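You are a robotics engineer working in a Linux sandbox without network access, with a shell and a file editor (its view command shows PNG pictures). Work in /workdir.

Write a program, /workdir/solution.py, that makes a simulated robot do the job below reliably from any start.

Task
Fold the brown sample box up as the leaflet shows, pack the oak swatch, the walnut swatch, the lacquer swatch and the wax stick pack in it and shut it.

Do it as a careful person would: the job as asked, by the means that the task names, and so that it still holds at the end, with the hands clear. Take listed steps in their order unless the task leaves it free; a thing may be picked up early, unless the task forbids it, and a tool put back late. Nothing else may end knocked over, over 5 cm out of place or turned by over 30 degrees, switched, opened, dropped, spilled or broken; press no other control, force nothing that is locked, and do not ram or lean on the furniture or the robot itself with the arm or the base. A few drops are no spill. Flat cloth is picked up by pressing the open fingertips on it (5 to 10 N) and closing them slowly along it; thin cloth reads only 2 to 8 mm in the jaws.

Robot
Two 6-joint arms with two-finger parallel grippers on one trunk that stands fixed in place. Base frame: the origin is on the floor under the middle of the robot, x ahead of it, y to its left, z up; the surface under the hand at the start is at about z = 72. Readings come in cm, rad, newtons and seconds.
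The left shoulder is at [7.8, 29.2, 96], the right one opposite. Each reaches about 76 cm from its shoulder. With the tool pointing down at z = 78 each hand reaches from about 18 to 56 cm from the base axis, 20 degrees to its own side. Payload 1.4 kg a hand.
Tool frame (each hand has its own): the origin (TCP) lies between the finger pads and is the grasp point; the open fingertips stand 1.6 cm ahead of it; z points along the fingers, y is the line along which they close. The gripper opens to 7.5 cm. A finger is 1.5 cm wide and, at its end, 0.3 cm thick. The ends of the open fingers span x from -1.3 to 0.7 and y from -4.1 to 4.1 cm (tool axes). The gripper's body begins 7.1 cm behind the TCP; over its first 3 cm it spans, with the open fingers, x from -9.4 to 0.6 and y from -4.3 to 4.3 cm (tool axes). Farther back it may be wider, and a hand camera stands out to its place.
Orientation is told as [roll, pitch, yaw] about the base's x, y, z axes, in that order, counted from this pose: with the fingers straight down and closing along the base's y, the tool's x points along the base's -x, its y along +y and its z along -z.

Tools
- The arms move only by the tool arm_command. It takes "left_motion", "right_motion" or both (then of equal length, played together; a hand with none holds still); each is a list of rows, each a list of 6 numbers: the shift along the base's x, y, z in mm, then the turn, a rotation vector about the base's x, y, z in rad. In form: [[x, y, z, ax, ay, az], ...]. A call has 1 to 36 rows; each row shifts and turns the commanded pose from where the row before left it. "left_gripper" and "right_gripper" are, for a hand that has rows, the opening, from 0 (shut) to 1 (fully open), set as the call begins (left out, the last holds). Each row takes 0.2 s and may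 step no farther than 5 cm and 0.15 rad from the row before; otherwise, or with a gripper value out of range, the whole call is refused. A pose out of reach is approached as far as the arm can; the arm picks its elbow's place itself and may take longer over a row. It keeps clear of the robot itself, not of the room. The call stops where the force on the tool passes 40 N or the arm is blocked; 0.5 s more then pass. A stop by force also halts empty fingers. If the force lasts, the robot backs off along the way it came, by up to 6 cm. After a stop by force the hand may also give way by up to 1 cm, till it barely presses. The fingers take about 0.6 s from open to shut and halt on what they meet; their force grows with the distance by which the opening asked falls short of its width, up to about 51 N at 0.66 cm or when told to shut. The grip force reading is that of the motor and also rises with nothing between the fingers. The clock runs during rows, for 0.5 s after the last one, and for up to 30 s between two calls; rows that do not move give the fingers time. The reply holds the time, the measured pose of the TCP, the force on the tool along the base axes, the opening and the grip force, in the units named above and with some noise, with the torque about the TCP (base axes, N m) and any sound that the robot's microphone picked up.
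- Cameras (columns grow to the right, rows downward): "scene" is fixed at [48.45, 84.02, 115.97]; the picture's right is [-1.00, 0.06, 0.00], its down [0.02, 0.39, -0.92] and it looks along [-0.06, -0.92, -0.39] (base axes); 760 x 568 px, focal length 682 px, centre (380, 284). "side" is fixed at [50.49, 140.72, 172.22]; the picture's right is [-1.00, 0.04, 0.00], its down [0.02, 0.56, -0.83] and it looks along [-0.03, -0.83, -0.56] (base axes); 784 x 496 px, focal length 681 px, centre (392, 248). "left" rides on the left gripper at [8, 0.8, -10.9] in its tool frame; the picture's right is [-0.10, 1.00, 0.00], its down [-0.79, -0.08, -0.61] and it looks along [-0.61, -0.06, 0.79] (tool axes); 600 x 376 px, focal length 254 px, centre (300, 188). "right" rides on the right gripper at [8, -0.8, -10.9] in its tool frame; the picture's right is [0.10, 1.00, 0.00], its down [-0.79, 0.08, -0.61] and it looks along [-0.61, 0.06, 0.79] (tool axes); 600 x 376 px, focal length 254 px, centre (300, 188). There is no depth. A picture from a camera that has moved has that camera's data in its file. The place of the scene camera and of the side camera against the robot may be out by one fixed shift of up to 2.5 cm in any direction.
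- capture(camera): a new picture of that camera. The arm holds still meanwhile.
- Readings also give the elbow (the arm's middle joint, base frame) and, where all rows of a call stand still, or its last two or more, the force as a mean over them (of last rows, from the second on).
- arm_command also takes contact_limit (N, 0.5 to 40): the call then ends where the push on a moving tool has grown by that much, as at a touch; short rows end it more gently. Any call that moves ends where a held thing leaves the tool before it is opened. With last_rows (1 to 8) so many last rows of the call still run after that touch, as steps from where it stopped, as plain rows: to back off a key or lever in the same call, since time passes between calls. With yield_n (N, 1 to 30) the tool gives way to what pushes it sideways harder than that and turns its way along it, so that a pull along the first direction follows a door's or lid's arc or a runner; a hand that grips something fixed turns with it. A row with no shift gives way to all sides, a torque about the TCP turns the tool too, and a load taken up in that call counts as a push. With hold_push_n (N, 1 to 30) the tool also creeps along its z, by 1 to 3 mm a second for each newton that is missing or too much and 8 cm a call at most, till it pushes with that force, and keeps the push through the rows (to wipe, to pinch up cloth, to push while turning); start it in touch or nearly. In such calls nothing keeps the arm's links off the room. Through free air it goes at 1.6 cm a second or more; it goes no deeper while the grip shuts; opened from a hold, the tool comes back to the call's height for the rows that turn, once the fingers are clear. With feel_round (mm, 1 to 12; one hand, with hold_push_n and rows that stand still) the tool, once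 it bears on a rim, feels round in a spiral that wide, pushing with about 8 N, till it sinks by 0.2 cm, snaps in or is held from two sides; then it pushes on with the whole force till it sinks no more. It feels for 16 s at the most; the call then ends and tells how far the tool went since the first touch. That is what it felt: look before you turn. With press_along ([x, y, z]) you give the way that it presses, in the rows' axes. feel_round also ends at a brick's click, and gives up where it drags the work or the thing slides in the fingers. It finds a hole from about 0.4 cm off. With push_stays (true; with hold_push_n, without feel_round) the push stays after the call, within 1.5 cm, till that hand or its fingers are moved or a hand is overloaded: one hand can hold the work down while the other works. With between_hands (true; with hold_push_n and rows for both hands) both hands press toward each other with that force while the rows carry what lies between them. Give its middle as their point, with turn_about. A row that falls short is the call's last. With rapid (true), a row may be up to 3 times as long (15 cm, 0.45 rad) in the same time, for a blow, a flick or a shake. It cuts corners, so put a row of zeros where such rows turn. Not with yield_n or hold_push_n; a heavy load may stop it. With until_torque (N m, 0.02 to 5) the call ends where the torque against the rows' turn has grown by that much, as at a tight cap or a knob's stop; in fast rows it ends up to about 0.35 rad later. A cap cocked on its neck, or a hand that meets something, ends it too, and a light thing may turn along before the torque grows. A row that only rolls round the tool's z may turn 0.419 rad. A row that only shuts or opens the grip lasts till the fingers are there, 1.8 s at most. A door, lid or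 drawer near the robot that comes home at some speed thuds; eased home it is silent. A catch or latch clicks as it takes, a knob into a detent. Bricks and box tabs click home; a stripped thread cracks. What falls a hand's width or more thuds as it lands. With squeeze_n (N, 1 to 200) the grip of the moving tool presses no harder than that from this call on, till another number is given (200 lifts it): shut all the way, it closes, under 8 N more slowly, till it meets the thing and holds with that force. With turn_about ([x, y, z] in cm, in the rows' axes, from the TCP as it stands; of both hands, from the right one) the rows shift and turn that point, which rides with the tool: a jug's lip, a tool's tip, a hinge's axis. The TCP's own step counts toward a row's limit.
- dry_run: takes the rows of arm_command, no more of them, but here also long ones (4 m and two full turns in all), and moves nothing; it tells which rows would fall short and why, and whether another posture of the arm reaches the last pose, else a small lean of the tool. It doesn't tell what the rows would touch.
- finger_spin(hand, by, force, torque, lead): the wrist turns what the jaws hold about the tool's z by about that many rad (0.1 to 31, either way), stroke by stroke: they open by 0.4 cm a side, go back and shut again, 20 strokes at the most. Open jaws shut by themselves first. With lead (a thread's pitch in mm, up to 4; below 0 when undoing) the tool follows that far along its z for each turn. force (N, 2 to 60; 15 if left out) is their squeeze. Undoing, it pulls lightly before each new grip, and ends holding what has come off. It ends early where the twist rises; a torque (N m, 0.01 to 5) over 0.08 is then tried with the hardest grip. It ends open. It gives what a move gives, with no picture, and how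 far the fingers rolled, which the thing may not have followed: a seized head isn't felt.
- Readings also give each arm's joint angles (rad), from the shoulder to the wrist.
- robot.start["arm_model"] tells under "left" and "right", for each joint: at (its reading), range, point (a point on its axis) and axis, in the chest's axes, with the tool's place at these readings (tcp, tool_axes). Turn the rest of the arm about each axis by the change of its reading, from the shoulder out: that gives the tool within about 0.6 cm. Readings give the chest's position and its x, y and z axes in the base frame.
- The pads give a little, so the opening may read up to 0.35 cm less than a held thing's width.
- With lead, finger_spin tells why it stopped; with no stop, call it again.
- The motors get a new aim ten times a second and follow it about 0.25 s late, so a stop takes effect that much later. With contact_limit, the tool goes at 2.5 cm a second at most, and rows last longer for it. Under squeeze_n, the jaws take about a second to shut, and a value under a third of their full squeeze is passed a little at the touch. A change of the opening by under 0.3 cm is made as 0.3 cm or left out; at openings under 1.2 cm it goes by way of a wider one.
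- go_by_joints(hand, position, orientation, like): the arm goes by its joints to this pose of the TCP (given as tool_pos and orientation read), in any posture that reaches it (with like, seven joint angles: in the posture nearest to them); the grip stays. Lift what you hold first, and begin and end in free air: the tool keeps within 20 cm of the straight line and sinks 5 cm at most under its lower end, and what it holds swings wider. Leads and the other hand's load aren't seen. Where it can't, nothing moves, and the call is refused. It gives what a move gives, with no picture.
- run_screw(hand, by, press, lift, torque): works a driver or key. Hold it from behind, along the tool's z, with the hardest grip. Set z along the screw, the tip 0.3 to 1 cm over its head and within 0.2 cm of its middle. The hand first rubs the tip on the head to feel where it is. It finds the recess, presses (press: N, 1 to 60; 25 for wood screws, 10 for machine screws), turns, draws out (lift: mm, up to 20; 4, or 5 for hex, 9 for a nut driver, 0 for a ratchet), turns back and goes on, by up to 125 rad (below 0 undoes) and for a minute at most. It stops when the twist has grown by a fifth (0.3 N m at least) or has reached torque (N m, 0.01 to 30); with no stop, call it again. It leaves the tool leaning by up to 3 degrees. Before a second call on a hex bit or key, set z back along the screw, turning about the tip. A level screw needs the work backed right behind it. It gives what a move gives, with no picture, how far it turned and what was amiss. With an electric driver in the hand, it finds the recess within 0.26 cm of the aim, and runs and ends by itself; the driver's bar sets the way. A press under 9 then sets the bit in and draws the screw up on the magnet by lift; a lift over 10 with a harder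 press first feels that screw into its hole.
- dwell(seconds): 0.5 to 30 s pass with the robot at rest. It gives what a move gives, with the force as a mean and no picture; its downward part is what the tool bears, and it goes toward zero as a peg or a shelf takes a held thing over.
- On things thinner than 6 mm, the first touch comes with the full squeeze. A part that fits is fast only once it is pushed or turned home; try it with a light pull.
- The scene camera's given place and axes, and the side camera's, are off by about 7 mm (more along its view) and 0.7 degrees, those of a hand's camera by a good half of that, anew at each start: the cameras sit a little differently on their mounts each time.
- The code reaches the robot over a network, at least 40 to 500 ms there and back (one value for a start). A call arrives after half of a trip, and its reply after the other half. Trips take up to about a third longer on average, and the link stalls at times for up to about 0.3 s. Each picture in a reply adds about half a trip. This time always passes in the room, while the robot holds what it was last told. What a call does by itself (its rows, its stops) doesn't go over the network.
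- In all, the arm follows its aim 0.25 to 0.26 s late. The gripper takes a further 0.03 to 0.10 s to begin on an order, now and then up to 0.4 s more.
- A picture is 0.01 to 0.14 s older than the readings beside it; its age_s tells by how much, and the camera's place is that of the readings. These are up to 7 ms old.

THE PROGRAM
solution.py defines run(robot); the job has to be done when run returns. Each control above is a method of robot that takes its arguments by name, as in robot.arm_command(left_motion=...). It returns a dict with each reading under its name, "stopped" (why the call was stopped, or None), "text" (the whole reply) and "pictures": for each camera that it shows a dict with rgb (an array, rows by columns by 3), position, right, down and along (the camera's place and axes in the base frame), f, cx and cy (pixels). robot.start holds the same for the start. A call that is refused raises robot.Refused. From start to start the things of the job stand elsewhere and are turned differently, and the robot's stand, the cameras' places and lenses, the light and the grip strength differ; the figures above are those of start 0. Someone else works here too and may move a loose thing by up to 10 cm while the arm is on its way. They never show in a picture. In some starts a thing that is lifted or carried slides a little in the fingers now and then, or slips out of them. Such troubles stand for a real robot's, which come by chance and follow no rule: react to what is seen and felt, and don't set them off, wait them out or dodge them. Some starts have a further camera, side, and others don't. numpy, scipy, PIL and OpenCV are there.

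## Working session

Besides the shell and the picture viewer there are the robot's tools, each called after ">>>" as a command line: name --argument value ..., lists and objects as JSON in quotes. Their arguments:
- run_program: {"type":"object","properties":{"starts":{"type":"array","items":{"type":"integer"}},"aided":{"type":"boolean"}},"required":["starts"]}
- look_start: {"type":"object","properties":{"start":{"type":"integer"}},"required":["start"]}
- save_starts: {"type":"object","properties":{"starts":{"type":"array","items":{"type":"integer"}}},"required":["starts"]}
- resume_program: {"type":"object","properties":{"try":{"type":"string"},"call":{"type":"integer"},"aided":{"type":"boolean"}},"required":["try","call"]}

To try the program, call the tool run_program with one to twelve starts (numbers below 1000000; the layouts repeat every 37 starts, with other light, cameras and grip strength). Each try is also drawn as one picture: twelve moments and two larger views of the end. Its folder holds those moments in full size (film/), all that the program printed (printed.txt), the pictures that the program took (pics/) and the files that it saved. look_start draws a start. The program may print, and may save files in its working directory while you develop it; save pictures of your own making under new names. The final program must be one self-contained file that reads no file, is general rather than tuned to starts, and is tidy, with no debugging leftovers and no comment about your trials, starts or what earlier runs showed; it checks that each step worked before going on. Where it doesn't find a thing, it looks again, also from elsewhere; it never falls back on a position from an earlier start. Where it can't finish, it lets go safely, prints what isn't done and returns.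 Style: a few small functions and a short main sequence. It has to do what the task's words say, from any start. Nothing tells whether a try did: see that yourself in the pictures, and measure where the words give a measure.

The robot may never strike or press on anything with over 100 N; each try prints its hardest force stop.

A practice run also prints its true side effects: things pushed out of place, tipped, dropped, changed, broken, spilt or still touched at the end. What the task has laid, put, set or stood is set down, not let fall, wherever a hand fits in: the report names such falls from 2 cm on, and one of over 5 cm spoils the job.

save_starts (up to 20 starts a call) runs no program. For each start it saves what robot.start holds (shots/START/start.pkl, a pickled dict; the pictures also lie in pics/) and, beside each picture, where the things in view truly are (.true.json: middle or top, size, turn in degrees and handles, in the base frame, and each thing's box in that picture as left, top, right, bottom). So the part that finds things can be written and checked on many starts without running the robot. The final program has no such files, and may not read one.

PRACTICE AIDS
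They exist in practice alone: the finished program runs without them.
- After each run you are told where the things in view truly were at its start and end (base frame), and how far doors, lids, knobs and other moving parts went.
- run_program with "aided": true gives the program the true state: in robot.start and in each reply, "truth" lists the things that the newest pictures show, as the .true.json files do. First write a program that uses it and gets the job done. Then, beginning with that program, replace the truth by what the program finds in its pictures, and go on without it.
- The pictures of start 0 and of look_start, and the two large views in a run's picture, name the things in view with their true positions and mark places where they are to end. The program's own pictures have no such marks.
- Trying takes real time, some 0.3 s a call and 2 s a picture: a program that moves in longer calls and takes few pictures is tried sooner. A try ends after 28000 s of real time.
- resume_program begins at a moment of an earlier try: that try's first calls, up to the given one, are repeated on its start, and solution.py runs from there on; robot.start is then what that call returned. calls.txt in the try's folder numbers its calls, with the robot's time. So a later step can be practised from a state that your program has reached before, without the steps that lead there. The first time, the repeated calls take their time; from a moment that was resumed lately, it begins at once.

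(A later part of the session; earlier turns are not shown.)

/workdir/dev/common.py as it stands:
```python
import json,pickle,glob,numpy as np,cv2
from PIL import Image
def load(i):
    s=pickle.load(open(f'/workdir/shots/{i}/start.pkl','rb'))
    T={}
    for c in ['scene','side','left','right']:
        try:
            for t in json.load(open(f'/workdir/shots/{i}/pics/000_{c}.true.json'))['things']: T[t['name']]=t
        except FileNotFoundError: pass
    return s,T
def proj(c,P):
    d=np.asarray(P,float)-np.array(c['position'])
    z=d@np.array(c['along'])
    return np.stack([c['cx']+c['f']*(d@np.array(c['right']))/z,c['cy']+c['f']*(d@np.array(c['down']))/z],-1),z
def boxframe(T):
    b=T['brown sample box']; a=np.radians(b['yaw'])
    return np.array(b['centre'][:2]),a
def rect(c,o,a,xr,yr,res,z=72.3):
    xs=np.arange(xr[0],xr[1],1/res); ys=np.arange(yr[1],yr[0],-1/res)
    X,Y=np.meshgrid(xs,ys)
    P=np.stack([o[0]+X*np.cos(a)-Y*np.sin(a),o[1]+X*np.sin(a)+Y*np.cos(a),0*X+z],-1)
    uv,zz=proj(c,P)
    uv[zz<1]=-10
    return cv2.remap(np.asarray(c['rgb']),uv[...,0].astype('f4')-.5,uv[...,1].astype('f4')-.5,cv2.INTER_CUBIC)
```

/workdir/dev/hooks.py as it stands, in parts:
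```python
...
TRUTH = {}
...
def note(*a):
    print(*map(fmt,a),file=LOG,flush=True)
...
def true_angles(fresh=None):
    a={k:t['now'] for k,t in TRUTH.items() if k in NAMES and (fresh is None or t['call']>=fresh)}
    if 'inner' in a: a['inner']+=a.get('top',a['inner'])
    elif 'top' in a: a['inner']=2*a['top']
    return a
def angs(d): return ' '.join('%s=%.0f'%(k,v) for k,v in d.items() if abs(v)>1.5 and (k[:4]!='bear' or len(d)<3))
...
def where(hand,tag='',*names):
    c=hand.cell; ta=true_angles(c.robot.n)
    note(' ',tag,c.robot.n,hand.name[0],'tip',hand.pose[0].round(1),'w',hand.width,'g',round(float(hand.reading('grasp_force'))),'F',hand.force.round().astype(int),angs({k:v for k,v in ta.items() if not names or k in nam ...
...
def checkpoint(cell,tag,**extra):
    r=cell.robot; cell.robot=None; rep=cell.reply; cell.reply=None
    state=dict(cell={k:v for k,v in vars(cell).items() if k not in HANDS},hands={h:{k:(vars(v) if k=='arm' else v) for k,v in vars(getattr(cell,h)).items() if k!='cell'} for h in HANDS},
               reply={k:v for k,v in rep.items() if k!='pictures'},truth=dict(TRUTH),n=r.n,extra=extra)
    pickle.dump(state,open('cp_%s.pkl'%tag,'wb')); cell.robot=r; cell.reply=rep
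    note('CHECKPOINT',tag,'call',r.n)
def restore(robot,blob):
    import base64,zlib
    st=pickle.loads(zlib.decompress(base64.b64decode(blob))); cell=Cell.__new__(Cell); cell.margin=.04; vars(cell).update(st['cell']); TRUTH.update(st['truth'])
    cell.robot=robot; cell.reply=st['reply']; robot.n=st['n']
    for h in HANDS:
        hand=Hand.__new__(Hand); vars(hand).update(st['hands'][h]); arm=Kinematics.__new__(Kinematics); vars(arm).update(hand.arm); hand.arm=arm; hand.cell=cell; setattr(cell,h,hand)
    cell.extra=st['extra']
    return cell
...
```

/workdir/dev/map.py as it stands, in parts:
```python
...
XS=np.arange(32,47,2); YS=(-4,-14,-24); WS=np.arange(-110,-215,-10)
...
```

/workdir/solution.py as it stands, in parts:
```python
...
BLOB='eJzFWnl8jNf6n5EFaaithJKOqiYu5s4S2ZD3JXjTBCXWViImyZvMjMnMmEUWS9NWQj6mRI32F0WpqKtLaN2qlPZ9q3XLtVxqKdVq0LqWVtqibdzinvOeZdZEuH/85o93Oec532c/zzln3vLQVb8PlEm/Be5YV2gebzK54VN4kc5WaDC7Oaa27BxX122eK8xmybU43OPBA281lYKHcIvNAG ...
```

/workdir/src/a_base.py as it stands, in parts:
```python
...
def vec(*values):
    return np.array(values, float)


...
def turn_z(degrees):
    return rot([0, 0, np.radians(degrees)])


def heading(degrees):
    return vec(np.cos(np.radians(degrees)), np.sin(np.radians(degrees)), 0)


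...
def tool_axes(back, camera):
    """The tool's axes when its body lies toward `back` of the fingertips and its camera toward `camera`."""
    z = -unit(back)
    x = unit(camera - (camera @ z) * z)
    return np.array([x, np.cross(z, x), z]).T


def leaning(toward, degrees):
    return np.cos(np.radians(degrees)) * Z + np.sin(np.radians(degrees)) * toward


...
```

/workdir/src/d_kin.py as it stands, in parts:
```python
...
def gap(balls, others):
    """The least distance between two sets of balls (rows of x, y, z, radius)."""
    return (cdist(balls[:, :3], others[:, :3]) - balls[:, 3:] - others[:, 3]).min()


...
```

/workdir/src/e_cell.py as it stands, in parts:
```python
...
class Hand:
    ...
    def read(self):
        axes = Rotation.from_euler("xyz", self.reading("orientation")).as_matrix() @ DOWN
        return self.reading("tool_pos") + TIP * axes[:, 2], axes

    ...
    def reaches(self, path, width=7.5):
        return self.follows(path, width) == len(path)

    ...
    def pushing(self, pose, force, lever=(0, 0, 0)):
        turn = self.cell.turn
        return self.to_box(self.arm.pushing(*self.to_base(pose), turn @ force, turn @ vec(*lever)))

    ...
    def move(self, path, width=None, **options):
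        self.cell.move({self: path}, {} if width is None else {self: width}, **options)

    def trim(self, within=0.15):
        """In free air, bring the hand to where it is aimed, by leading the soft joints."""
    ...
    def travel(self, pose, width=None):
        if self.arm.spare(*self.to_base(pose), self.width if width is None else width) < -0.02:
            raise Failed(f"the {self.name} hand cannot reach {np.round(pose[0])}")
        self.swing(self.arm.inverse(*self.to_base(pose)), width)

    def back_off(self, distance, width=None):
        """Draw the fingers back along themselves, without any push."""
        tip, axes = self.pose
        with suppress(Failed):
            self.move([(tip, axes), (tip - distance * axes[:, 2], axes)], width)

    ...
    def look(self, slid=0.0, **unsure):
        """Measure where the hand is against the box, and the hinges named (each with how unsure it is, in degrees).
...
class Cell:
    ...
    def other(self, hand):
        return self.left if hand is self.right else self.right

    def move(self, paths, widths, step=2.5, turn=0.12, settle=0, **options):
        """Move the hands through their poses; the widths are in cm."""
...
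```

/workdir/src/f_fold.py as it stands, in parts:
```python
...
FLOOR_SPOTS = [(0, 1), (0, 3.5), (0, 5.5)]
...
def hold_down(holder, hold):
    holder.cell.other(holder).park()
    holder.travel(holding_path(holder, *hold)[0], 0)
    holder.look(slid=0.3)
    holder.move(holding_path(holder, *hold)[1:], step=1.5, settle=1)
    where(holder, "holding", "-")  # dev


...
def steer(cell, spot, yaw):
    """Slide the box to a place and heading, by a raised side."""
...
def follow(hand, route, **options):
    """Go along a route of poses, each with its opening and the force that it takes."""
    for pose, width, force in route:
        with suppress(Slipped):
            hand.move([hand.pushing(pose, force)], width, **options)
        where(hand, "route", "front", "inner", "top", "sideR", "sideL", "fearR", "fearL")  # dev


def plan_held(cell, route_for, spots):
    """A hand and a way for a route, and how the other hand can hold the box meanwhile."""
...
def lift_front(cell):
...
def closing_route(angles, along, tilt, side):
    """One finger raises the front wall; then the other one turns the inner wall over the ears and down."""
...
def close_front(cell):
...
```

```bash
cd /workdir; dev/log
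```

```text
--- pinch inner right 4.7 1
look 335 r [114,164] off [0.2,0.4,-0.2] [1.2,1.7,-1.0] boxerr [1.3,1.2] -2.2 inner 1/1
  shut 341 r tip [4.6,-15.1,-0.2] w 6.3 g 18 F [0,1,25]  boxerr [1.2,1.0] -3.2
  rolled 342 r tip [4.7,-11.9,-0.5] w 0.04 g 0 F [-2,-2,17]  boxerr [1.2,1.4] -2.2
look 345 r [107,137] off [0.2,0.5,-0.3] [-0.1,3.6,-1.0] boxerr [0.9,1.1] -3.0 inner -4/0
--- pinch inner right 4.7 1
look 347 r [115,161] off [0.1,0.4,-0.3] [1.0,1.9,-1.0] boxerr [1.2,1.2] -3.0 inner 0/0
  shut 353 r tip [4.6,-15.1,-0.3] w 6.42 g 20 F [-2,1,26]  boxerr [1.1,1.0] -3.0
  rolled 354 r tip [4.9,-12.2,-0.2] w 1.71 g 0 F [-1,-3,18] inner=4 boxerr [1.1,1.2] -2.0
look 357 r [110,146] off [0.1,0.4,-0.3] [1.3,1.7,-1.0] boxerr [1.0,1.2] -2.4 inner 4/4
--- pinch inner right 4.7 1
look 359 r [107,153] off [0.1,0.4,-0.2] [1.2,1.9,-1.0] boxerr [1.1,1.3] -2.5 inner 5/4
  shut 364 r tip [4.5,-15.1,-0.2] w 6.28 g 19 F [0,1,26] inner=4 boxerr [1.1,1.0] -2.5
  rolled 365 r tip [4.9,-13.7,0.7] w 4.42 g 21 F [-2,-6,20] inner=42 boxerr [0.9,1.9] -1.5
look 368 r [109,145] off [0.1,0.5,-0.3] [1.5,1.6,-1.1] boxerr [1.1,1.2] -2.9 inner 15/13
--- roll inner 146.08 right 0 15 1
look 370 r [114,128] off [0.1,0.4,-0.9] [1.3,0.4,-1.2] boxerr [1.1,1.4] -3.1 inner 13/13
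  around 376 r tip [0.4,-16.1,1.2] w 3.1 g 0 F [1,1,1] inner=13 boxerr [1.1,1.4] -3.1
  gripped 377 r tip [0.2,-16.2,2.0] w 0.32 g 52 F [1,0,5] inner=31 boxerr [1.1,1.8] -3.1
  rolled 378 r tip [-0.1,-10.2,1.3] w 0.2 g 53 F [0,0,2] inner=141 top=10 boxerr [0.3,0.7] -3.1
  held 379 r tip [-0.1,-10.2,1.3] w 0.2 g 53 F [0,-1,1] inner=141 top=10 boxerr [0.2,0.6] -3.1
look 383 r [131,167] off [0.1,0.4,-0.7] [1.5,1.8,-1.2] boxerr [0.9,1.1] -1.7 inner 78/81
CHECKPOINT inner call 383
--- arrange front wall (37, -13) -170
--- steer sideR right 11 3 0 -1
look 385 r [86,108] off [0.5,0.6,-0.2] [1.9,1.3,-1.1] boxerr [0.2,0.9] -1.7 sideR 86/86
  around 389 r tip [8.8,3.0,3.2] w 2.98 g 0 F [0,0,0] sideR=86 boxerr [0.2,0.9] -1.7
  gripped 390 r tip [8.8,3.0,3.2] w 0.2 g 53 F [0,0,1] sideR=85 boxerr [0.2,1.0] -2.7
  steered 391 r tip [8.5,3.0,3.2] w 0.2 g 53 F [0,1,2] sideR=90 boxerr [0.2,1.4] -3.0
look 394 r [101,143] off [0.5,0.5,-0.2] [1.2,1.4,-1.1] boxerr [0.4,1.3] -2.4
Traceback (most recent call last):
  File "solution.py", line 1111, in run
    try: job(robot)
  File "solution.py", line 1118, in job
    lift_front(cell); checkpoint(cell,'lifted')
  File "solution.py", line 998, in lift_front
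    hand, how, hold = arrange(cell, [partial(plan_held, cell, lifting_route, FLOOR_SPOTS)], "front wall")
  File "solution.py", line 705, in arrange
    raise Failed(f"the hands cannot reach the {what}")
<run_path>.Failed: the hands cannot reach the front wall

END fearL=77 inner=80 top=2 fearR=88 sideL=88 sideR=87
```

```bash
cd /workdir && cat dev/dbg.py dev/map.py; cat > dev/map3.py <<'E'
# map3.py cp.pkl 'expr' : feasibility of a plan over box poses
import sys,os,time,base64,zlib
exec(open('/workdir/dev/dbg.py').read())
os.makedirs('/tmp/fake',exist_ok=True); cp=os.path.abspath(sys.argv[1]); os.chdir('/tmp/fake')
exec(open('/workdir/dev/hooks.py').read())
class R: n=0
cell=restore(R(),base64.b64encode(zlib.compress(open(cp,'rb').read())))
for h in (cell.left,cell.right): h.offset,h.twist=np.zeros(3),np.eye(3)
if len(sys.argv)>3: exec(sys.argv[3])
YS=(-5,-9,-13,-17,-21); XS=(34,37,40,43)
print('yaw   '+' | '.join('x=%d y=%s'%(x,YS) for x in XS))
for yaw in eval(os.environ.get('YAWS','(-140,-155,-170,-185,-200)')):
    out=[]
    for x in XS:
        s=''
        for y in YS:
            cell.origin,cell.turn=vec(x,y,72),turn_z(yaw)
            f=eval(sys.argv[2]); s+='%5s'%('.' if not f else f if isinstance(f,str) else ''.join(v.name[0] for v in f if isinstance(v,Hand)))
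        out.append(s)
    print(yaw,' | '.join(out),flush=True)
E
time python3 dev/map3.py runs/043_start17/cp_inner.pkl 'plan_held(cell,lifting_route,FLOOR_SPOTS)' & 
time python3 dev/map3.py runs/043_start17/cp_inner.pkl 'plan_held(cell,closing_route,FLOOR_SPOTS)' > /tmp/b.txt; wait; cat /tmp/b.txt
```

```text
import sys; sys.path.insert(0,'/workdir/dev')
from common import *
import glob
for f in sorted(glob.glob('/workdir/src/[a-y]_*.py')): exec(compile(open(f).read(),f,'exec'))
def draw(v,angles,sc=1):
    im=cv2.resize(v.rgb,None,fx=sc,fy=sc,interpolation=cv2.INTER_CUBIC)
    panel,points,at,normal,off,found=match_edges(v,angles,4)
    for a,o,f in zip(at,off,found): cv2.circle(im,(int(a[0]*sc),int(a[1]*sc)),1,(0,255,0) if f and abs(o)<1.6 else (255,0,0),-1)
    return im
def grid(ims,cols,fn='/tmp/m.png'):
    h=max(i.shape[0] for i in ims);w=max(i.shape[1] for i in ims)
    W=np.zeros((h*((len(ims)+cols-1)//cols),w*cols,3),'u1')
    for k,i in enumerate(ims): W[h*(k//cols):h*(k//cols)+i.shape[0],w*(k%cols):w*(k%cols)+i.shape[1]]=i
    Image.fromarray(W).save(fn)
def readpose(r,h): return vec(*r[h+'_tool_pos']),Rotation.from_euler('xyz',r[h+'_orientation']).as_matrix()@DOWN
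np.set_printoptions(precision=2,suppress=True,linewidth=200)
import sys,os
exec(open('/workdir/dev/dbg.py').read())
S,T=load(17); note=where=looked=lambda *a:None
class Rb: start=S
cell=Cell(Rb); H=(cell.right,cell.left)
XS=np.arange(32,47,2); YS=(-4,-14,-24); WS=np.arange(-110,-215,-10)
P=np.array(list(product(YS,WS,XS)),float); O=np.c_[P[:,2],P[:,0],np.full(len(P),72)]; TN=np.array([turn_z(w) for w in P[:,1]])
def ok(h,path,width):
    t,A=stacked(path); return h.arm.spare(np.einsum('pij,nj->pni',TN,t)+O[:,None],TN[:,None]@A[None],width+.6)>SPARE
def scoop(flap,ang,along,tilt,side):
    axes,corner=flap.axes(ang,tilt,side),0.45*abs(np.sin(np.radians(tilt)))
    return [flap.finger_pose(flap.at(0,flap.length+out,along,height+corner),axes,w,flap.out) for out,height,w in ((1.2,3,2.5),(.4,.25,2.5),(-1.4,.2,2.5))]
def faces(name,span,SC):
    ang=dict.fromkeys(HINGES,0.0); f=Flap(ang,name); first=np.zeros(len(P)); second=np.zeros(len(P)); A=np.arange(SC,150,6.)
    pts=[card_points({**ang,name:a},[name,'fear'+name[-1],'bear'+name[-1]]) for a in A]
    for al,t,s in product(span,(0,15,-15,30,-30,42,-42,52,-52),(-1,1)):
        path=[roll_pose(None,f,a,al,t,s) for a in A]; free=np.array([not hand_meets(p,.3,q) for p,q in zip(path,pts)])
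        sc=scoop(f,SC,al,t,s); scok=not hand_meets(sc[-1],2.5,np.zeros((0,3)),0.0)
        for h in H:
            g=ok(h,path,.3)&free
            if scok: first=np.maximum(first,(np.cumprod(g,1)*A).max(1)*ok(h,sc,2.5).all(1))
            k=np.searchsorted(A,62); second=np.maximum(second,(np.cumprod(g[:,k:],1)*A[k:]).max(1))
    pin=np.zeros(len(P),bool)
    for al,s,h in product(span,(1,-1),H):
        if abs(al)<8: pin|=ok(h,[f.finger_pose(f.at(0,f.length-7,al,.15),f.axes(90+l,0,s),7.5,-f.out) for l in (-8,10,38)],7.5).all(1)
    return pin,first,second
if __name__=='__main__':
  SC=int(sys.argv[1]); R={n:faces(n,sp,SC) for n,sp in (('sideR',(0,5,-5,10,-10)),('sideL',(0,5,-5,10,-10)),('tuck',(0,5,-5)),('wingR',(-1,4)),('wingL',(-1,4)))}
  print('per x=32..46: . no pinch, - no scoop to 95, s scoop but <138, # all')
  print(' '*10+''.join(n.ljust(10) for n in R))
  for i in range(0,len(P),len(XS)):
    print('%4d %4d'%tuple(P[i,:2]),'  '.join(''.join(('#' if max(a[j],b[j])>=138 else 's') if p[j] and a[j]>=95 else ('-' if p[j] else ('o' if a[j]>=95 else '.')) for j in range(i,i+len(XS))) for p,a,b in R.values()))
yaw   x=34 y=(-5, -9, -13, -17, -21) | x=37 y=(-5, -9, -13, -17, -21) | x=40 y=(-5, -9, -13, -17, -21) | x=43 y=(-5, -9, -13, -17, -21)
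-140     l    l    .    .    . |     l    .    .    .    . |     .    .    .    .    . |     .    .    .    .    .
-155     l    .    .    .    . |     l    .    .    .    . |     l    .    .    .    . |     l    l    .    .    .
-170     l    l    .    .    . |     l    l    l    l    . |     l    l    l    .    . |     l    l    .    l    .
-185     l    l    l    .    . |     l    l    l    .    . |     l    l    l    l    . |     l    l    l    l    .
-200     l    l    l    .    . |     l    l    l    l    l |     l    l    l    l    l |     l    l    l    l    l
yaw   x=34 y=(-5, -9, -13, -17, -21) | x=37 y=(-5, -9, -13, -17, -21) | x=40 y=(-5, -9, -13, -17, -21) | x=43 y=(-5, -9, -13, -17, -21)
-140     l    l    l    l    l |     l    l    l    l    . |     l    l    l    l    . |     l    l    l    .    .
-155     l    l    l    l    . |     l    l    l    l    . |     l    l    l    l    . |     l    l    l    .    .
-170     l    l    l    l    l |     l    l    l    l    l |     l    l    l    l    l |     l    l    l    l    l
-185     l    l    l    l    l |     l    l    l    l    l |     l    l    l    l    l |     l    l    l    l    l
-200     l    l    l    l    l |     l    l    l    l    l |     l    l    l    l    l |     l    l    l    l    l
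real	0m22.303s
user	0m16.681s
sys	0m5.201s

real	0m45.529s
user	0m35.660s
sys	0m9.436s
```

```bash
cd /workdir && export YAWS='(-155,-170,-185,-200)' && (for n in fearL fearR; do echo $n; python3 dev/map3.py runs/038_start17/cp_L.pkl "plan_roll(cell,'$n',140,150,(0.0,),UPRIGHT,ear_spots('$n'))" "cell.angles.update(bearL=85,bearR=85,fearL=-10,fearR=-10)"; done > /tmp/a.txt &  for n in bearL bearR; do echo $n; python3 dev/map3.py runs/038_start17/cp_L.pkl "plan_roll(cell,'$n',140,150,(0.0,),UPRIGHT,ear_spots('$n'))" "cell.angles.update(bearL=-10,bearR=-10,fearL=-10,fearR=-10)"; done > /tmp/b.txt; echo inner >> /tmp/b.txt;  python3 dev/map3.py runs/039_start17/cp_ears.pkl "plan_pinch(cell,'inner',(4.7,-4.7,0))" >> /tmp/b.txt;  python3 dev/map3.py runs/039_start17/cp_ears.pkl "plan_roll(cell,'inner',130,155,(4.7,-4.7,0),TILTS,())" "cell.angles['inner']=15" >> /tmp/b.txt; wait); cat /tmp/a.txt /tmp/b.txt
```

```text
fearL
yaw   x=34 y=(-5, -9, -13, -17, -21) | x=37 y=(-5, -9, -13, -17, -21) | x=40 y=(-5, -9, -13, -17, -21) | x=43 y=(-5, -9, -13, -17, -21)
-155     .    .    .    .    . |     .    .    .    .    . |     .    .    .    .    . |     l    .    .    .    .
-170     l    l    l    .    . |     l    l    .    .    . |     l    .    .    .    . |     .    .    .    .    .
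-185     l    l    .    .    . |     l    l    .    .    . |     l    .    .    .    . |     .    .    .    .    .
-200     l    .    .    .    . |     .    .    .    .    . |     .    .    .    .    . |     .    .    .    .    .
fearR
yaw   x=34 y=(-5, -9, -13, -17, -21) | x=37 y=(-5, -9, -13, -17, -21) | x=40 y=(-5, -9, -13, -17, -21) | x=43 y=(-5, -9, -13, -17, -21)
-155     .    .    .    .    . |     .    .    .    .    . |     .    .    .    .    . |     .    .    .    .    .
-170     .    .    .    .    . |     .    .    .    .    . |     .    .    .    .    . |     .    .    .    .    .
-185     .    .    .    .    . |     .    .    .    .    . |     .    .    .    .    . |     .    .    .    .    .
-200     l    l    .    .    . |     l    l    .    .    . |     l    .    .    .    . |     l    l    .    .    .
bearL
yaw   x=34 y=(-5, -9, -13, -17, -21) | x=37 y=(-5, -9, -13, -17, -21) | x=40 y=(-5, -9, -13, -17, -21) | x=43 y=(-5, -9, -13, -17, -21)
-155     r    r    r    .    . |     r    r    r    .    . |     .    r    r    .    . |     .    .    .    .    .
-170     r    r    r    r    r |     r    r    r    r    r |     r    r    r    r    r |     r    r    r    r    r
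-185     r    r    r    r    r |     r    r    r    r    r |     r    r    r    r    r |     r    r    r    r    r
-200     r    r    r    r    r |     r    r    r    r    r |     r    r    r    r    r |     r    r    r    r    r
bearR
yaw   x=34 y=(-5, -9, -13, -17, -21) | x=37 y=(-5, -9, -13, -17, -21) | x=40 y=(-5, -9, -13, -17, -21) | x=43 y=(-5, -9, -13, -17, -21)
-155     r    r    r    r    r |     r    r    r    r    r |     r    r    r    r    r |     r    r    r    r    r
-170     r    r    r    r    r |     r    r    r    r    r |     r    r    r    r    r |     r    r    r    r    r
-185     .    .    .    .    . |     .    r    r    r    r |     .    r    r    r    r |     .    r    r    r    r
-200     .    .    .    .    . |     .    .    .    .    . |     .    .    .    .    . |     .    .    .    .    r
inner
yaw   x=34 y=(-5, -9, -13, -17, -21) | x=37 y=(-5, -9, -13, -17, -21) | x=40 y=(-5, -9, -13, -17, -21) | x=43 y=(-5, -9, -13, -17, -21)
-155     l    r    r    r    r |     r    r    r    r    r |     r    r    r    r    r |     r    r    r    r    r
-170     r    r    r    r    r |     r    r    r    r    r |     r    r    r    r    r |     l    r    r    r    r
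-185     l    r    r    r    r |     l    r    r    r    r |     l    r    r    r    r |     l    .    r    r    r
-200     r    r    r    r    r |     r    r    r    r    r |     l    r    r    r    r |     l    .    .    r    r
yaw   x=34 y=(-5, -9, -13, -17, -21) | x=37 y=(-5, -9, -13, -17, -21) | x=40 y=(-5, -9, -13, -17, -21) | x=43 y=(-5, -9, -13, -17, -21)
-155     .    .    .    .    . |     .    .    .    .    . |     .    .    .    .    r |     .    r    r    r    r
-170     .    .    .    .    . |     .    .    .    .    r |     l    .    .    r    r |     l    .    .    r    r
-185     l    l    l    .    r |     l    l    .    .    r |     l    l    .    .    r |     l    l    .    .    .
-200     l    l    l    l    . |     l    l    l    .    . |     l    l    l    .    . |     l    l    l    .    .
```

```bash
cd /workdir
cat > dev/x8.py <<'E'
def job(robot):
    cell=restore(robot,BLOB); L,R=cell.left,cell.right
    steer(cell,(39,-12),-192)
    lift_front(cell); checkpoint(cell,'lifted')
    close_front(cell); checkpoint(cell,'front')
E
dev/go x8.py 17 runs/043_start17/cp_inner.pkl
```

```text
--- steer sideR right 11 3 0 1
--- lift front left 0 30 1 [0.0,3.5,0.3] 30 35 -85
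CHECKPOINT lifted call 408
--- close front left 0 15 1 [0.0,5.5,0.3] 26 0 -45
CHECKPOINT front call 430
END top=2 fearR=88 sideR=86 inner=81 fearL=77 sideL=88

0.7s
```

>>> resume_program --try "043_start17" --call 383 --aided true

```text
start 17: the program ran to its end; ended at 878 s after 11 calls; force stops 0; side effects: none; picture: runs/044_start17/film.png
truly, at the start (base frame, cm): brown sample box middle [38.3, -12.4, 72.1], turned -134.0 degrees; oak swatch middle [55.4, 20.8, 72.9], turned 96.0 degrees; brown sample box inside top [38.4, -12.6, 72.3], turned -134.0 degrees; walnut swatch middle [44.4, 15.7, 72.9], turned 167.0 degrees; lacquer swatch middle [75.2, 20.5, 72.9], turned 99.0 degrees; wax stick pack middle [66.4, 8.3, 72.9], turned 107.0 degrees; brown sample box front wall middle [31.1, -5.4, 72.1], turned to -0.0 degrees (shut 90.0, open 0.0); brown sample box wall top middle [29.2, -3.6, 72.1], turned to -0.0 degrees (shut 90.0, open 0.0); brown sample box right front ear middle [23.3, -13.2, 72.1], turned to -0.0 degrees (shut 90.0, open 0.0); brown sample box right side middle [30.6, -20.3, 72.1], turned to 0.0 degrees (shut 90.0, open 0.0); brown sample box inner wall middle [27.3, -1.7, 72.1], turned to 0.0 degrees (shut 90.0, open 0.0); brown sample box left front ear middle [38.6, 2.6, 72.1], turned to -0.0 degrees (shut 90.0, open 0.0); brown sample box left side middle [46.0, -4.5, 72.1], turned to 0.0 degrees (shut 90.0, open 0.0); brown sample box back wall middle [45.5, -19.4, 72.1], turned to -0.0 degrees (shut 90.0, open 0.0); brown sample box right back ear middle [37.8, -27.3, 72.1], turned to 0.0 degrees (shut 90.0, open 0.0); brown sample box left back ear middle [53.1, -11.5, 72.1], turned to 0.0 degrees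 (shut 90.0, open 0.0)
truly, at the end (base frame, cm): brown sample box middle [38.4, -13.7, 72.2], turned 166.0 degrees; oak swatch middle [55.4, 20.8, 72.9], turned 96.0 degrees; brown sample box inside top [38.3, -13.9, 72.3], turned 166.0 degrees; walnut swatch middle [44.4, 15.7, 72.9], turned 167.0 degrees; lacquer swatch middle [75.2, 20.5, 72.9], turned 99.0 degrees; wax stick pack middle [66.4, 8.3, 72.9], turned 107.0 degrees; brown sample box right side middle [29.9, -11.6, 74.5], turned to 87.4 degrees (shut 90.0, open 0.0); brown sample box right back ear middle [30.6, -19.4, 74.6], turned to 86.9 degrees (shut 90.0, open 0.0); brown sample box right front ear middle [34.5, -5.0, 74.6], turned to 87.5 degrees (shut 90.0, open 0.0); brown sample box back wall middle [35.9, -23.4, 72.2], turned to -0.2 degrees (shut 90.0, open 0.0); brown sample box left back ear middle [42.4, -22.6, 74.6], turned to 82.6 degrees (shut 90.0, open 0.0); brown sample box front wall middle [40.8, -4.0, 72.2], turned to 0.7 degrees (shut 90.0, open 0.0); brown sample box left side middle [46.8, -15.8, 74.5], turned to 88.3 degrees (shut 90.0, open 0.0); brown sample box right lid wing middle [23.8, -30.5, 72.2], turned to 0.4 degrees (shut 90.0, open 0.0); brown sample box left front ear middle [46.0, -7.4, 74.6], turned to 76.8 degrees (shut 90.0, open 0.0); brown sample box inner wall middle [41.6, -0.7, 74.5], turned to 78.0 degrees (shut 90.0, open 0.0)
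truly, parts that move: brown sample box front wall turns from 90 (shut) to 0 (open) degrees: -0 at the start, -0.1 to 2.9 on the way, 0.7 at the end; brown sample box wall top turns from 90 (shut) to 0 (open) degrees: -0 at the start, -0.1 to 9.9 on the way, 2.4 at the end; brown sample box right front ear turns from 90 (shut) to 0 (open) degrees: -0 at the start, -0 to 117 on the way, 87.5 at the end; brown sample box right side turns from 90 (shut) to 0 (open) degrees: 0 at the start, 0 to 89.6 on the way, 87.4 at the end; brown sample box inner wall turns from 90 (shut) to 0 (open) degrees: 0 at the start, -0.3 to 131.2 on the way, 78 at the end; brown sample box left front ear turns from 90 (shut) to 0 (open) degrees: -0 at the start, -0 to 77.4 on the way, 76.8 at the end; brown sample box left side turns from 90 (shut) to 0 (open) degrees: 0 at the start, 0 to 88.3 on the way, 88.3 at the end; brown sample box back wall turns from 90 (shut) to 0 (open) degrees: -0 at the start, -1 to -0 on the way, -0.2 at the end
```

```bash
cd /workdir; dev/log
```

```text
--- steer sideR right 11 3 0 1
look 385 r [93,198] off [0.2,0.4,-0.7] [2.5,1.7,-1.3] boxerr [0.7,1.0] -1.9 sideR 88/86
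  around 389 r tip [8.8,2.9,3.2] w 2.98 g 0 F [0,-1,0] sideR=86 boxerr [0.7,1.0] -1.9
  gripped 390 r tip [8.9,3.0,3.1] w 0.2 g 53 F [0,0,0] sideR=86 boxerr [0.8,1.1] -1.9
  steered 391 r tip [8.6,3.0,3.2] w 0.2 g 53 F [0,1,0] sideR=90 boxerr [0.1,1.7] -2.3 tilt 1
look 394 r [88,169] off [0.1,0.4,-0.7] [1.6,1.7,-1.3] boxerr [0.2,1.6] -1.8
Traceback (most recent call last):
  File "solution.py", line 1111, in run
    try: job(robot)
  File "solution.py", line 1118, in job
    lift_front(cell); checkpoint(cell,'lifted')
  File "solution.py", line 998, in lift_front
    hand, how, hold = arrange(cell, [partial(plan_held, cell, lifting_route, FLOOR_SPOTS)], "front wall")
  File "solution.py", line 705, in arrange
    raise Failed(f"the hands cannot reach the {what}")
<run_path>.Failed: the hands cannot reach the front wall

END inner=80 fearR=88 top=2 fearL=77 sideR=87 sideL=88
```

```bash
cd /workdir && python3 - <<'E'
s=open('dev/hooks.py').read()
s=s.replace("""    if 'inner' in a: a['inner']+=a.get('top',a['inner'])
    elif 'top' in a: a['inner']=2*a['top']
""","""    if 'inner' in a: a['inner']+=TRUTH['top']['now'] if 'top' in TRUTH else 0
""")
open('dev/hooks.py','w').write(s)
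E
dev/go x8.py 17 runs/043_start17/cp_inner.pkl
```

```text
--- steer sideR right 11 3 0 1
--- lift front left 0 30 1 [0.0,3.5,0.3] 30 35 -85
CHECKPOINT lifted call 408
--- close front left 0 15 1 [0.0,5.5,0.3] 26 0 -45
CHECKPOINT front call 430
END top=2 fearR=88 sideR=86 inner=81 fearL=77 sideL=88

0.8s
```

>>> resume_program --try "043_start17" --call 383 --aided true

```text
start 17: the program ran to its end; ended at 947 s after 58 calls; force stops 0; side effects: none; picture: runs/045_start17/film.png
truly, at the start (base frame, cm): brown sample box middle [38.3, -12.4, 72.1], turned -134.0 degrees; oak swatch middle [55.4, 20.8, 72.9], turned 96.0 degrees; brown sample box inside top [38.4, -12.6, 72.3], turned -134.0 degrees; walnut swatch middle [44.4, 15.7, 72.9], turned 167.0 degrees; lacquer swatch middle [75.2, 20.5, 72.9], turned 99.0 degrees; wax stick pack middle [66.4, 8.3, 72.9], turned 107.0 degrees; brown sample box front wall middle [31.1, -5.4, 72.1], turned to -0.0 degrees (shut 90.0, open 0.0); brown sample box wall top middle [29.2, -3.6, 72.1], turned to -0.0 degrees (shut 90.0, open 0.0); brown sample box right front ear middle [23.3, -13.2, 72.1], turned to -0.0 degrees (shut 90.0, open 0.0); brown sample box right side middle [30.6, -20.3, 72.1], turned to 0.0 degrees (shut 90.0, open 0.0); brown sample box inner wall middle [27.3, -1.7, 72.1], turned to 0.0 degrees (shut 90.0, open 0.0); brown sample box left front ear middle [38.6, 2.6, 72.1], turned to -0.0 degrees (shut 90.0, open 0.0); brown sample box left side middle [46.0, -4.5, 72.1], turned to 0.0 degrees (shut 90.0, open 0.0); brown sample box back wall middle [45.5, -19.4, 72.1], turned to -0.0 degrees (shut 90.0, open 0.0); brown sample box right back ear middle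 [37.8, -27.3, 72.1], turned to 0.0 degrees (shut 90.0, open 0.0); brown sample box left back ear middle [53.1, -11.5, 72.1], turned to 0.0 degrees (shut 90.0, open 0.0)
truly, at the end (base frame, cm): brown sample box middle [39.4, -12.2, 72.2], turned 168.0 degrees; oak swatch middle [55.4, 20.8, 72.9], turned 96.0 degrees; brown sample box inside top [39.3, -12.3, 72.3], turned 168.0 degrees; walnut swatch middle [44.4, 15.7, 72.9], turned 167.0 degrees; lacquer swatch middle [75.2, 20.5, 72.9], turned 99.0 degrees; wax stick pack middle [66.4, 8.3, 72.9], turned 107.0 degrees; brown sample box back wall middle [37.3, -22.0, 72.2], turned to -0.0 degrees (shut 90.0, open 0.0); brown sample box right back ear middle [31.8, -18.2, 74.6], turned to 86.8 degrees (shut 90.0, open 0.0); brown sample box inner wall middle [41.3, -3.4, 77.6], turned to 80.6 degrees (shut 90.0, open 0.0); brown sample box wall top middle [41.6, -1.6, 76.1], turned to 17.3 degrees (shut 90.0, open 0.0); brown sample box left back ear middle [43.7, -21.1, 74.5], turned to 79.5 degrees (shut 90.0, open 0.0); brown sample box front wall middle [41.3, -3.2, 74.0], turned to 49.6 degrees (shut 90.0, open 0.0); brown sample box right side middle [30.8, -10.3, 74.5], turned to 87.3 degrees (shut 90.0, open 0.0); brown sample box right front ear middle [35.2, -3.7, 74.6], turned to 87.6 degrees (shut 90.0, open 0.0); brown sample box left side middle [47.8, -14.0, 74.5], turned to 89.6 degrees (shut 90.0, open 0.0); brown sample box left front ear middle [46.6, -6.1, 74.5], turned to 86.9 degrees (shut 90.0, open 0.0)
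truly, parts that move: brown sample box front wall turns from 90 (shut) to 0 (open) degrees: -0 at the start, -0 to 90.8 on the way, 49.6 at the end; brown sample box wall top turns from 90 (shut) to 0 (open) degrees: -0 at the start, -0 to 38.3 on the way, 17.3 at the end; brown sample box right front ear turns from 90 (shut) to 0 (open) degrees: -0 at the start, -0 to 90.1 on the way, 87.6 at the end; brown sample box right side turns from 90 (shut) to 0 (open) degrees: 0 at the start, 0 to 90.4 on the way, 87.3 at the end; brown sample box inner wall turns from 90 (shut) to 0 (open) degrees: 0 at the start, 0 to 138.2 on the way, 80.6 at the end; brown sample box left front ear turns from 90 (shut) to 0 (open) degrees: -0 at the start, -0 to 90.1 on the way, 86.9 at the end; brown sample box left side turns from 90 (shut) to 0 (open) degrees: 0 at the start, 0 to 91.5 on the way, 89.6 at the end; brown sample box back wall turns from 90 (shut) to 0 (open) degrees: -0 at the start, -1 to 11.1 on the way, -0 at the end
```

```bash
cd /workdir; dev/log
```

```text
--- steer sideR right 11 3 0 1
look 385 r [104,163] off [0.2,0.5,-0.7] [2.8,2.0,-1.2] boxerr [0.7,0.9] -1.8 sideR 88/86
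  around 389 r tip [8.7,2.9,3.2] w 2.98 g 0 F [1,0,0] sideR=86 boxerr [0.7,0.9] -1.8
  gripped 390 r tip [8.8,3.0,3.2] w 0.2 g 53 F [0,0,0] sideR=86 boxerr [0.6,1.1] -2.8
  steered 391 r tip [8.6,3.0,3.3] w 0.2 g 52 F [-1,1,2] sideR=89 boxerr [0.1,1.7] -2.1 tilt 1
look 394 r [106,160] off [0.2,0.5,-0.7] [1.8,1.8,-1.2] boxerr [0.3,1.7] -2.1
--- lift front left 0 30 1 [0.0,3.5,0.3] 30 35 -85
look 396 r [112,170] off [0.3,0.9,0.3] [2.6,2.5,-0.6] boxerr [0.2,1.2] -1.5
  holding 397 r tip [0.1,3.5,-0.0] w 0.0 g 40 F [2,0,23]  boxerr [0.1,1.2] -1.5
look 399 l [69,156] off [-0.5,0.6,0.3] [-1.9,-3.5,1.0] boxerr [0.1,1.4] -1.9 inner 80/80
  around 405 l tip [0.2,-13.5,3.6] w 3.0 g 0 F [0,0,2] inner=80 boxerr [0.1,1.4] -1.9
  gripped 406 l tip [0.0,-13.3,3.5] w 0.2 g 53 F [2,0,0] inner=80 boxerr [0.1,1.4] -1.9
  route 407 l tip [0.0,-12.2,4.4] w 0.2 g 53 F [4,-3,-3] inner=94 fearR=88 top=5 front=5 fearL=77 sideR=87 sideL=91 boxerr [0.1,1.4] -1.9
  route 408 l tip [-0.1,-11.3,5.9] w 0.2 g 53 F [4,-6,-3] inner=94 fearR=88 top=5 front=15 fearL=78 sideR=87 sideL=89 boxerr [0.0,1.3] -1.9 tilt 2
  route 409 l tip [-0.0,-10.2,7.5] w 0.2 g 53 F [5,-6,-3] inner=75 fearR=88 top=3 front=35 fearL=83 sideR=87 sideL=88 boxerr [0.0,1.3] -1.9 tilt 2
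  route 410 l tip [0.0,-8.4,8.7] w 0.2 g 53 F [5,-8,0] inner=49 fearR=88 front=63 fearL=88 sideR=87 sideL=91 boxerr [0.0,1.3] -1.9
  route 411 l tip [-0.1,-10.4,7.3] w 0.2 g 52 F [0,0,0] inner=72 fearR=88 front=39 fearL=87 sideR=87 sideL=91 boxerr [0.0,1.3] -1.9
  route 412 l tip [-0.2,-11.3,6.0] w 0.2 g 53 F [-2,0,1] inner=87 fearR=88 top=2 front=23 fearL=86 sideR=87 sideL=91 boxerr [0.0,1.3] -1.9
look 415 l [79,133] off [-0.3,0.5,-0.4] [-1.5,-0.4,1.1] boxerr [-0.2,1.3] -1.8 front 22/23 inner 77/80
CHECKPOINT lifted call 417
--- close front left 0 15 1 [0.0,3.5,0.3] 26 0 -85
look 419 r [134,183] off [0.2,1.0,-0.1] [2.7,2.6,-0.7] boxerr [-0.2,1.3] -1.9
  holding 420 r tip [0.5,3.7,-0.3] w 0.0 g 41 F [1,2,24]  boxerr [-0.1,1.4] -1.9
look 422 l [83,150] off [-0.5,0.9,0.4] [-1.5,-3.7,1.0] boxerr [-0.1,1.4] -1.9 inner 82/80 front 20/23
  route 425 l tip [0.1,-8.8,3.3] w 7.17 g 0 F [2,-1,1] inner=80 fearR=88 top=2 front=23 fearL=82 sideR=87 sideL=89 boxerr [-0.1,1.4] -1.9
  route 426 l tip [-0.1,-7.2,5.1] w 7.2 g 1 F [-1,-3,0] inner=80 fearR=88 top=2 front=46 fearL=83 sideR=87 sideL=86 boxerr [-0.1,1.4] -1.9
  route 427 l tip [-0.2,-6.5,5.9] w 7.21 g 2 F [-4,-3,-4] inner=80 fearR=88 top=2 front=61 fearL=85 sideR=87 sideL=85 boxerr [-0.1,1.4] -1.9
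  route 428 l tip [-0.2,-6.3,6.0] w 7.21 g 2 F [-2,-4,-1] inner=80 fearR=88 top=2 front=66 fearL=86 sideR=87 sideL=85 boxerr [-0.1,1.4] -1.9
  route 429 l tip [-0.1,-5.9,6.3] w 7.21 g 2 F [-3,-3,-2] inner=80 fearR=88 top=2 front=75 fearL=87 sideR=87 sideL=85 boxerr [-0.1,1.4] -1.9
  route 430 l tip [-0.1,-5.9,6.3] w 7.21 g 2 F [-1,-3,-3] inner=80 fearR=88 top=2 front=75 fearL=87 sideR=87 sideL=85 boxerr [-0.1,1.4] -1.9
  route 431 l tip [-0.1,-5.8,6.4] w 7.21 g 2 F [-1,-2,-2] inner=80 fearR=88 top=2 front=78 fearL=88 sideR=87 sideL=85 boxerr [-0.2,1.4] -1.9
  route 432 l tip [-0.1,-6.2,6.5] w 5.22 g 0 F [1,-2,0] inner=80 fearR=89 top=2 front=85 fearL=89 sideR=87 sideL=85 boxerr [-0.1,1.4] -1.9
  route 433 l tip [0.4,-7.1,3.8] w 4.42 g 0 F [0,0,2] inner=113 fearR=88 top=6 front=71 fearL=87 sideR=87 sideL=85 boxerr [-0.1,1.4] -1.9
  route 434 l tip [0.5,-6.6,3.1] w 3.85 g 2 F [0,0,3] inner=127 fearR=89 top=7 front=81 fearL=89 sideR=90 sideL=90 boxerr [-0.1,1.4] -1.9
STOP 435 stopped in row 4 (left hand): the held thing left the tool; the commanded pose is now the measured one
  route 435 l tip [0.6,-6.4,1.2] w 2.9 g 2 F [0,0,0] inner=148 fearR=90 top=10 front=90 fearL=90 sideR=90 sideL=90 boxerr [-0.2,1.4] -1.9
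  route 436 l tip [0.5,-6.9,1.1] w 2.15 g 14 F [-3,1,0] inner=159 fearR=90 top=24 front=91 fearL=90 sideR=90 sideL=90 boxerr [-0.3,1.2] -1.9
  route 437 l tip [0.5,-7.3,1.0] w 1.47 g 52 F [0,-1,2] inner=169 fearR=90 top=38 front=91 fearL=90 sideR=90 sideL=90 boxerr [-0.3,1.3] -1.9
look 440 l [62,179] off [-0.5,0.5,-0.6] [-2.2,-4.6,-0.6] boxerr [-0.0,0.4] -0.6 tilt 11
  free 440 l tip [1.1,-6.7,3.2] w 3.08 g 6 F [-4,0,-5] inner=147 fearR=90 top=24 front=88 fearL=90 sideR=90 sideL=90 back=11 boxerr [-0.0,0.4] -0.6 tilt 11
STOP 441 stopped in row 3 (left hand): the held thing left the tool; the commanded pose is now the measured one
  File "solution.py", line 1118, in job
    close_front(cell); checkpoint(cell,'front')
  File "solution.py", line 1040, in close_front
    hand.park()
  File "solution.py", line 606, in park
    self.swing(self.arm.inverse(tip, DOWN))
  File "solution.py", line 585, in swing
    self.move(path, width, step=4.5, turn=0.145)
  File "solution.py", line 566, in move
    self.cell.move({self: path}, {} if width is None else {self: width}, **options)
  File "solution.py", line 674, in move
    raise Slipped(why) if "left the tool" in why else Failed(why)
<run_path>.Slipped: stopped in row 3 (left hand): the held thing left the tool; the commanded pose is now the measured one

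END inner=98 fearR=88 top=17 front=50 fearL=87 sideR=87 sideL=90
```

```bash
cd /workdir
cat > dev/x8.py <<'E'
def job(robot):
    cell=restore(robot,BLOB); L,R=cell.left,cell.right
    W=lambda h,t: where(h,t,'front','inner','top','sideR','sideL')
    hand, how, hold = plan_held(cell, closing_route, FLOOR_SPOTS)
    note("--- close front", hand.name, *how, *hold)
    hold_down(cell.other(hand), hold)
    hand.travel(*closing_route(cell.angles, *how)[0][:2])
    hand.look(inner=4, front=4)
    route = closing_route(cell.angles, *how)
    hand.move([route[1][0]])
    hand.trim(0.25)
    follow(hand, route[2:6], step=0.8, turn=0.08)
    pose, width, force = route[5]
    for _ in range(2):
        force = force + np.clip((pose[0] - hand.pose[0]) * vec(1.5, 1.5, 3), -2, 2)
        follow(hand, [(pose, width, force)])
    follow(hand, [(*route[6][:2], route[6][2] + force - route[5][2])] + route[7:-1], step=0.8, turn=0.08)
    R.back_off(8)
    checkpoint(cell,'straddle',how=how)
    axes=route[-1][0][1]; P=lambda z:(vec(0,-7.3,z),axes)
    def mv(*a,**k):
        with suppress(Failed): hand.move(*a,**k)
    for k in range(2):
        mv([P(2.2)],2.4,settle=2); W(hand,'open')
        mv([P(2.2)],0,squeeze_n=200,settle=4); W(hand,'hard')
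    for sq,f in ((12,20),(20,30)):
        mv([P(2.6)],2.4,settle=2); W(hand,'open')
        mv([P(2.6)],0,squeeze_n=sq,settle=7); W(hand,'soft')
        mv([hand.pushing(P(1.5),-f*Z)],step=1,settle=2); W(hand,'down')
    mv([hand.pushing(P(2.6),0*Z)],2.4,settle=2)
    mv([P(2.6)],0,squeeze_n=14,settle=7); W(hand,'soft')
    room=hand.room([hand.pose],2); best=[]
    for x,lean,to,turn in product((5,6.5),(20,35,45),range(-90,91,30),(0,45,-45,90,-90)):
        spot=vec(x,-7.2,5.3); pose=spot,tool_axes(leaning(heading(to),lean),heading(to+turn))
        path=[(spot+5*Z,pose[1]),(spot+1*Z,pose[1]),pose]
        if R.reaches(path,0) and R.reaches([R.pushing(pose,-25*Z)],0):
            best.append((min(gap(R.room(path+[R.pushing(pose,-25*Z)],0),room),3.5)-lean/30,x,lean,to,turn,path))
    s,*k,path=max(best,key=lambda b:b[0]); note(s,*k)
    R.travel(path[0],0); R.look(); R.move(path[1:2]); R.trim()
    for f in (8,16,25):
        with suppress(Failed): R.move([R.pushing(path[2],-f*Z)],step=1,settle=2)
        W(R,'press')
    mv([P(2.6)],0,squeeze_n=200,settle=4); W(hand,'hard')
    R.look(); R.back_off(4); R.look()
    mv([P(2.6)],4,settle=4); W(hand,'open')
    hand.back_off(6); hand.look(); W(hand,'free')
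E
dev/go x8.py 17 runs/045_start17/cp_lifted.pkl
```

```text
--- close front left 0 15 1 [0.0,3.5,0.3] 26 0 -85
CHECKPOINT straddle call 434
-0.57 5 45 0 90
END front=23 top=2 fearR=88 sideR=87 inner=80 fearL=82 sideL=89

0.5s
```

>>> resume_program --try "045_start17" --call 417 --aided true

```text
start 17: the program ran to its end; ended at 987 s after 48 calls; force stops 0; side effects: samples front is still touched; samples inner is still touched; picture: runs/046_start17/film.png
truly, at the start (base frame, cm): brown sample box middle [38.3, -12.4, 72.1], turned -134.0 degrees; oak swatch middle [55.4, 20.8, 72.9], turned 96.0 degrees; brown sample box inside top [38.4, -12.6, 72.3], turned -134.0 degrees; walnut swatch middle [44.4, 15.7, 72.9], turned 167.0 degrees; lacquer swatch middle [75.2, 20.5, 72.9], turned 99.0 degrees; wax stick pack middle [66.4, 8.3, 72.9], turned 107.0 degrees; brown sample box front wall middle [31.1, -5.4, 72.1], turned to -0.0 degrees (shut 90.0, open 0.0); brown sample box wall top middle [29.2, -3.6, 72.1], turned to -0.0 degrees (shut 90.0, open 0.0); brown sample box right front ear middle [23.3, -13.2, 72.1], turned to -0.0 degrees (shut 90.0, open 0.0); brown sample box right side middle [30.6, -20.3, 72.1], turned to 0.0 degrees (shut 90.0, open 0.0); brown sample box inner wall middle [27.3, -1.7, 72.1], turned to 0.0 degrees (shut 90.0, open 0.0); brown sample box left front ear middle [38.6, 2.6, 72.1], turned to -0.0 degrees (shut 90.0, open 0.0); brown sample box left side middle [46.0, -4.5, 72.1], turned to 0.0 degrees (shut 90.0, open 0.0); brown sample box back wall middle [45.5, -19.4, 72.1], turned to -0.0 degrees (shut 90.0, open 0.0); brown sample box right back ear middle [37.8, -27.3, 72.1], turned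 to 0.0 degrees (shut 90.0, open 0.0); brown sample box left back ear middle [53.1, -11.5, 72.1], turned to 0.0 degrees (shut 90.0, open 0.0)
truly, at the end (base frame, cm): brown sample box middle [37.1, -12.3, 76.0], turned 165.0 degrees; oak swatch middle [55.4, 20.8, 72.9], turned 96.0 degrees; brown sample box inside top [37.1, -12.4, 76.1], turned 165.0 degrees; walnut swatch middle [44.4, 15.7, 72.9], turned 167.0 degrees; lacquer swatch middle [75.2, 20.5, 72.9], turned 99.0 degrees; wax stick pack middle [66.4, 8.3, 72.9], turned 107.0 degrees; brown sample box inner wall middle [38.1, -6.9, 80.8], turned to 96.3 degrees (shut 90.0, open 0.0); brown sample box front wall middle [38.7, -4.9, 79.5], turned to 82.3 degrees (shut 90.0, open 0.0); brown sample box wall top middle [38.4, -5.1, 82.1], turned to 35.5 degrees (shut 90.0, open 0.0); brown sample box right front ear middle [33.0, -4.0, 78.9], turned to 89.0 degrees (shut 90.0, open 0.0); brown sample box left front ear middle [44.1, -6.9, 80.0], turned to 89.0 degrees (shut 90.0, open 0.0); brown sample box right side middle [28.4, -10.3, 77.5], turned to 88.7 degrees (shut 90.0, open 0.0); brown sample box left side middle [45.2, -14.8, 79.1], turned to 88.9 degrees (shut 90.0, open 0.0); brown sample box right back ear middle [29.2, -18.2, 76.7], turned to 86.7 degrees (shut 90.0, open 0.0); brown sample box left back ear middle [40.8, -21.6, 77.7], turned to 79.2 degrees (shut 90.0, open 0.0); brown sample box back wall middle [34.7, -21.9, 74.6], turned to 1.8 degrees (shut 90.0, open 0.0)
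truly, parts that move: brown sample box front wall turns from 90 (shut) to 0 (open) degrees: -0 at the start, -0 to 90.6 on the way, 82.3 at the end; brown sample box wall top turns from 90 (shut) to 0 (open) degrees: -0 at the start, -0 to 59.9 on the way, 35.5 at the end; brown sample box right front ear turns from 90 (shut) to 0 (open) degrees: -0 at the start, -0 to 90.4 on the way, 89 at the end; brown sample box right side turns from 90 (shut) to 0 (open) degrees: 0 at the start, 0 to 89.3 on the way, 88.7 at the end; brown sample box inner wall turns from 90 (shut) to 0 (open) degrees: 0 at the start, 0 to 131.3 on the way, 96.3 at the end; brown sample box left front ear turns from 90 (shut) to 0 (open) degrees: -0 at the start, -0 to 90.4 on the way, 89 at the end; brown sample box left side turns from 90 (shut) to 0 (open) degrees: 0 at the start, 0 to 91.5 on the way, 88.9 at the end; brown sample box back wall turns from 90 (shut) to 0 (open) degrees: -0 at the start, -1 to 1.9 on the way, 1.8 at the end
```

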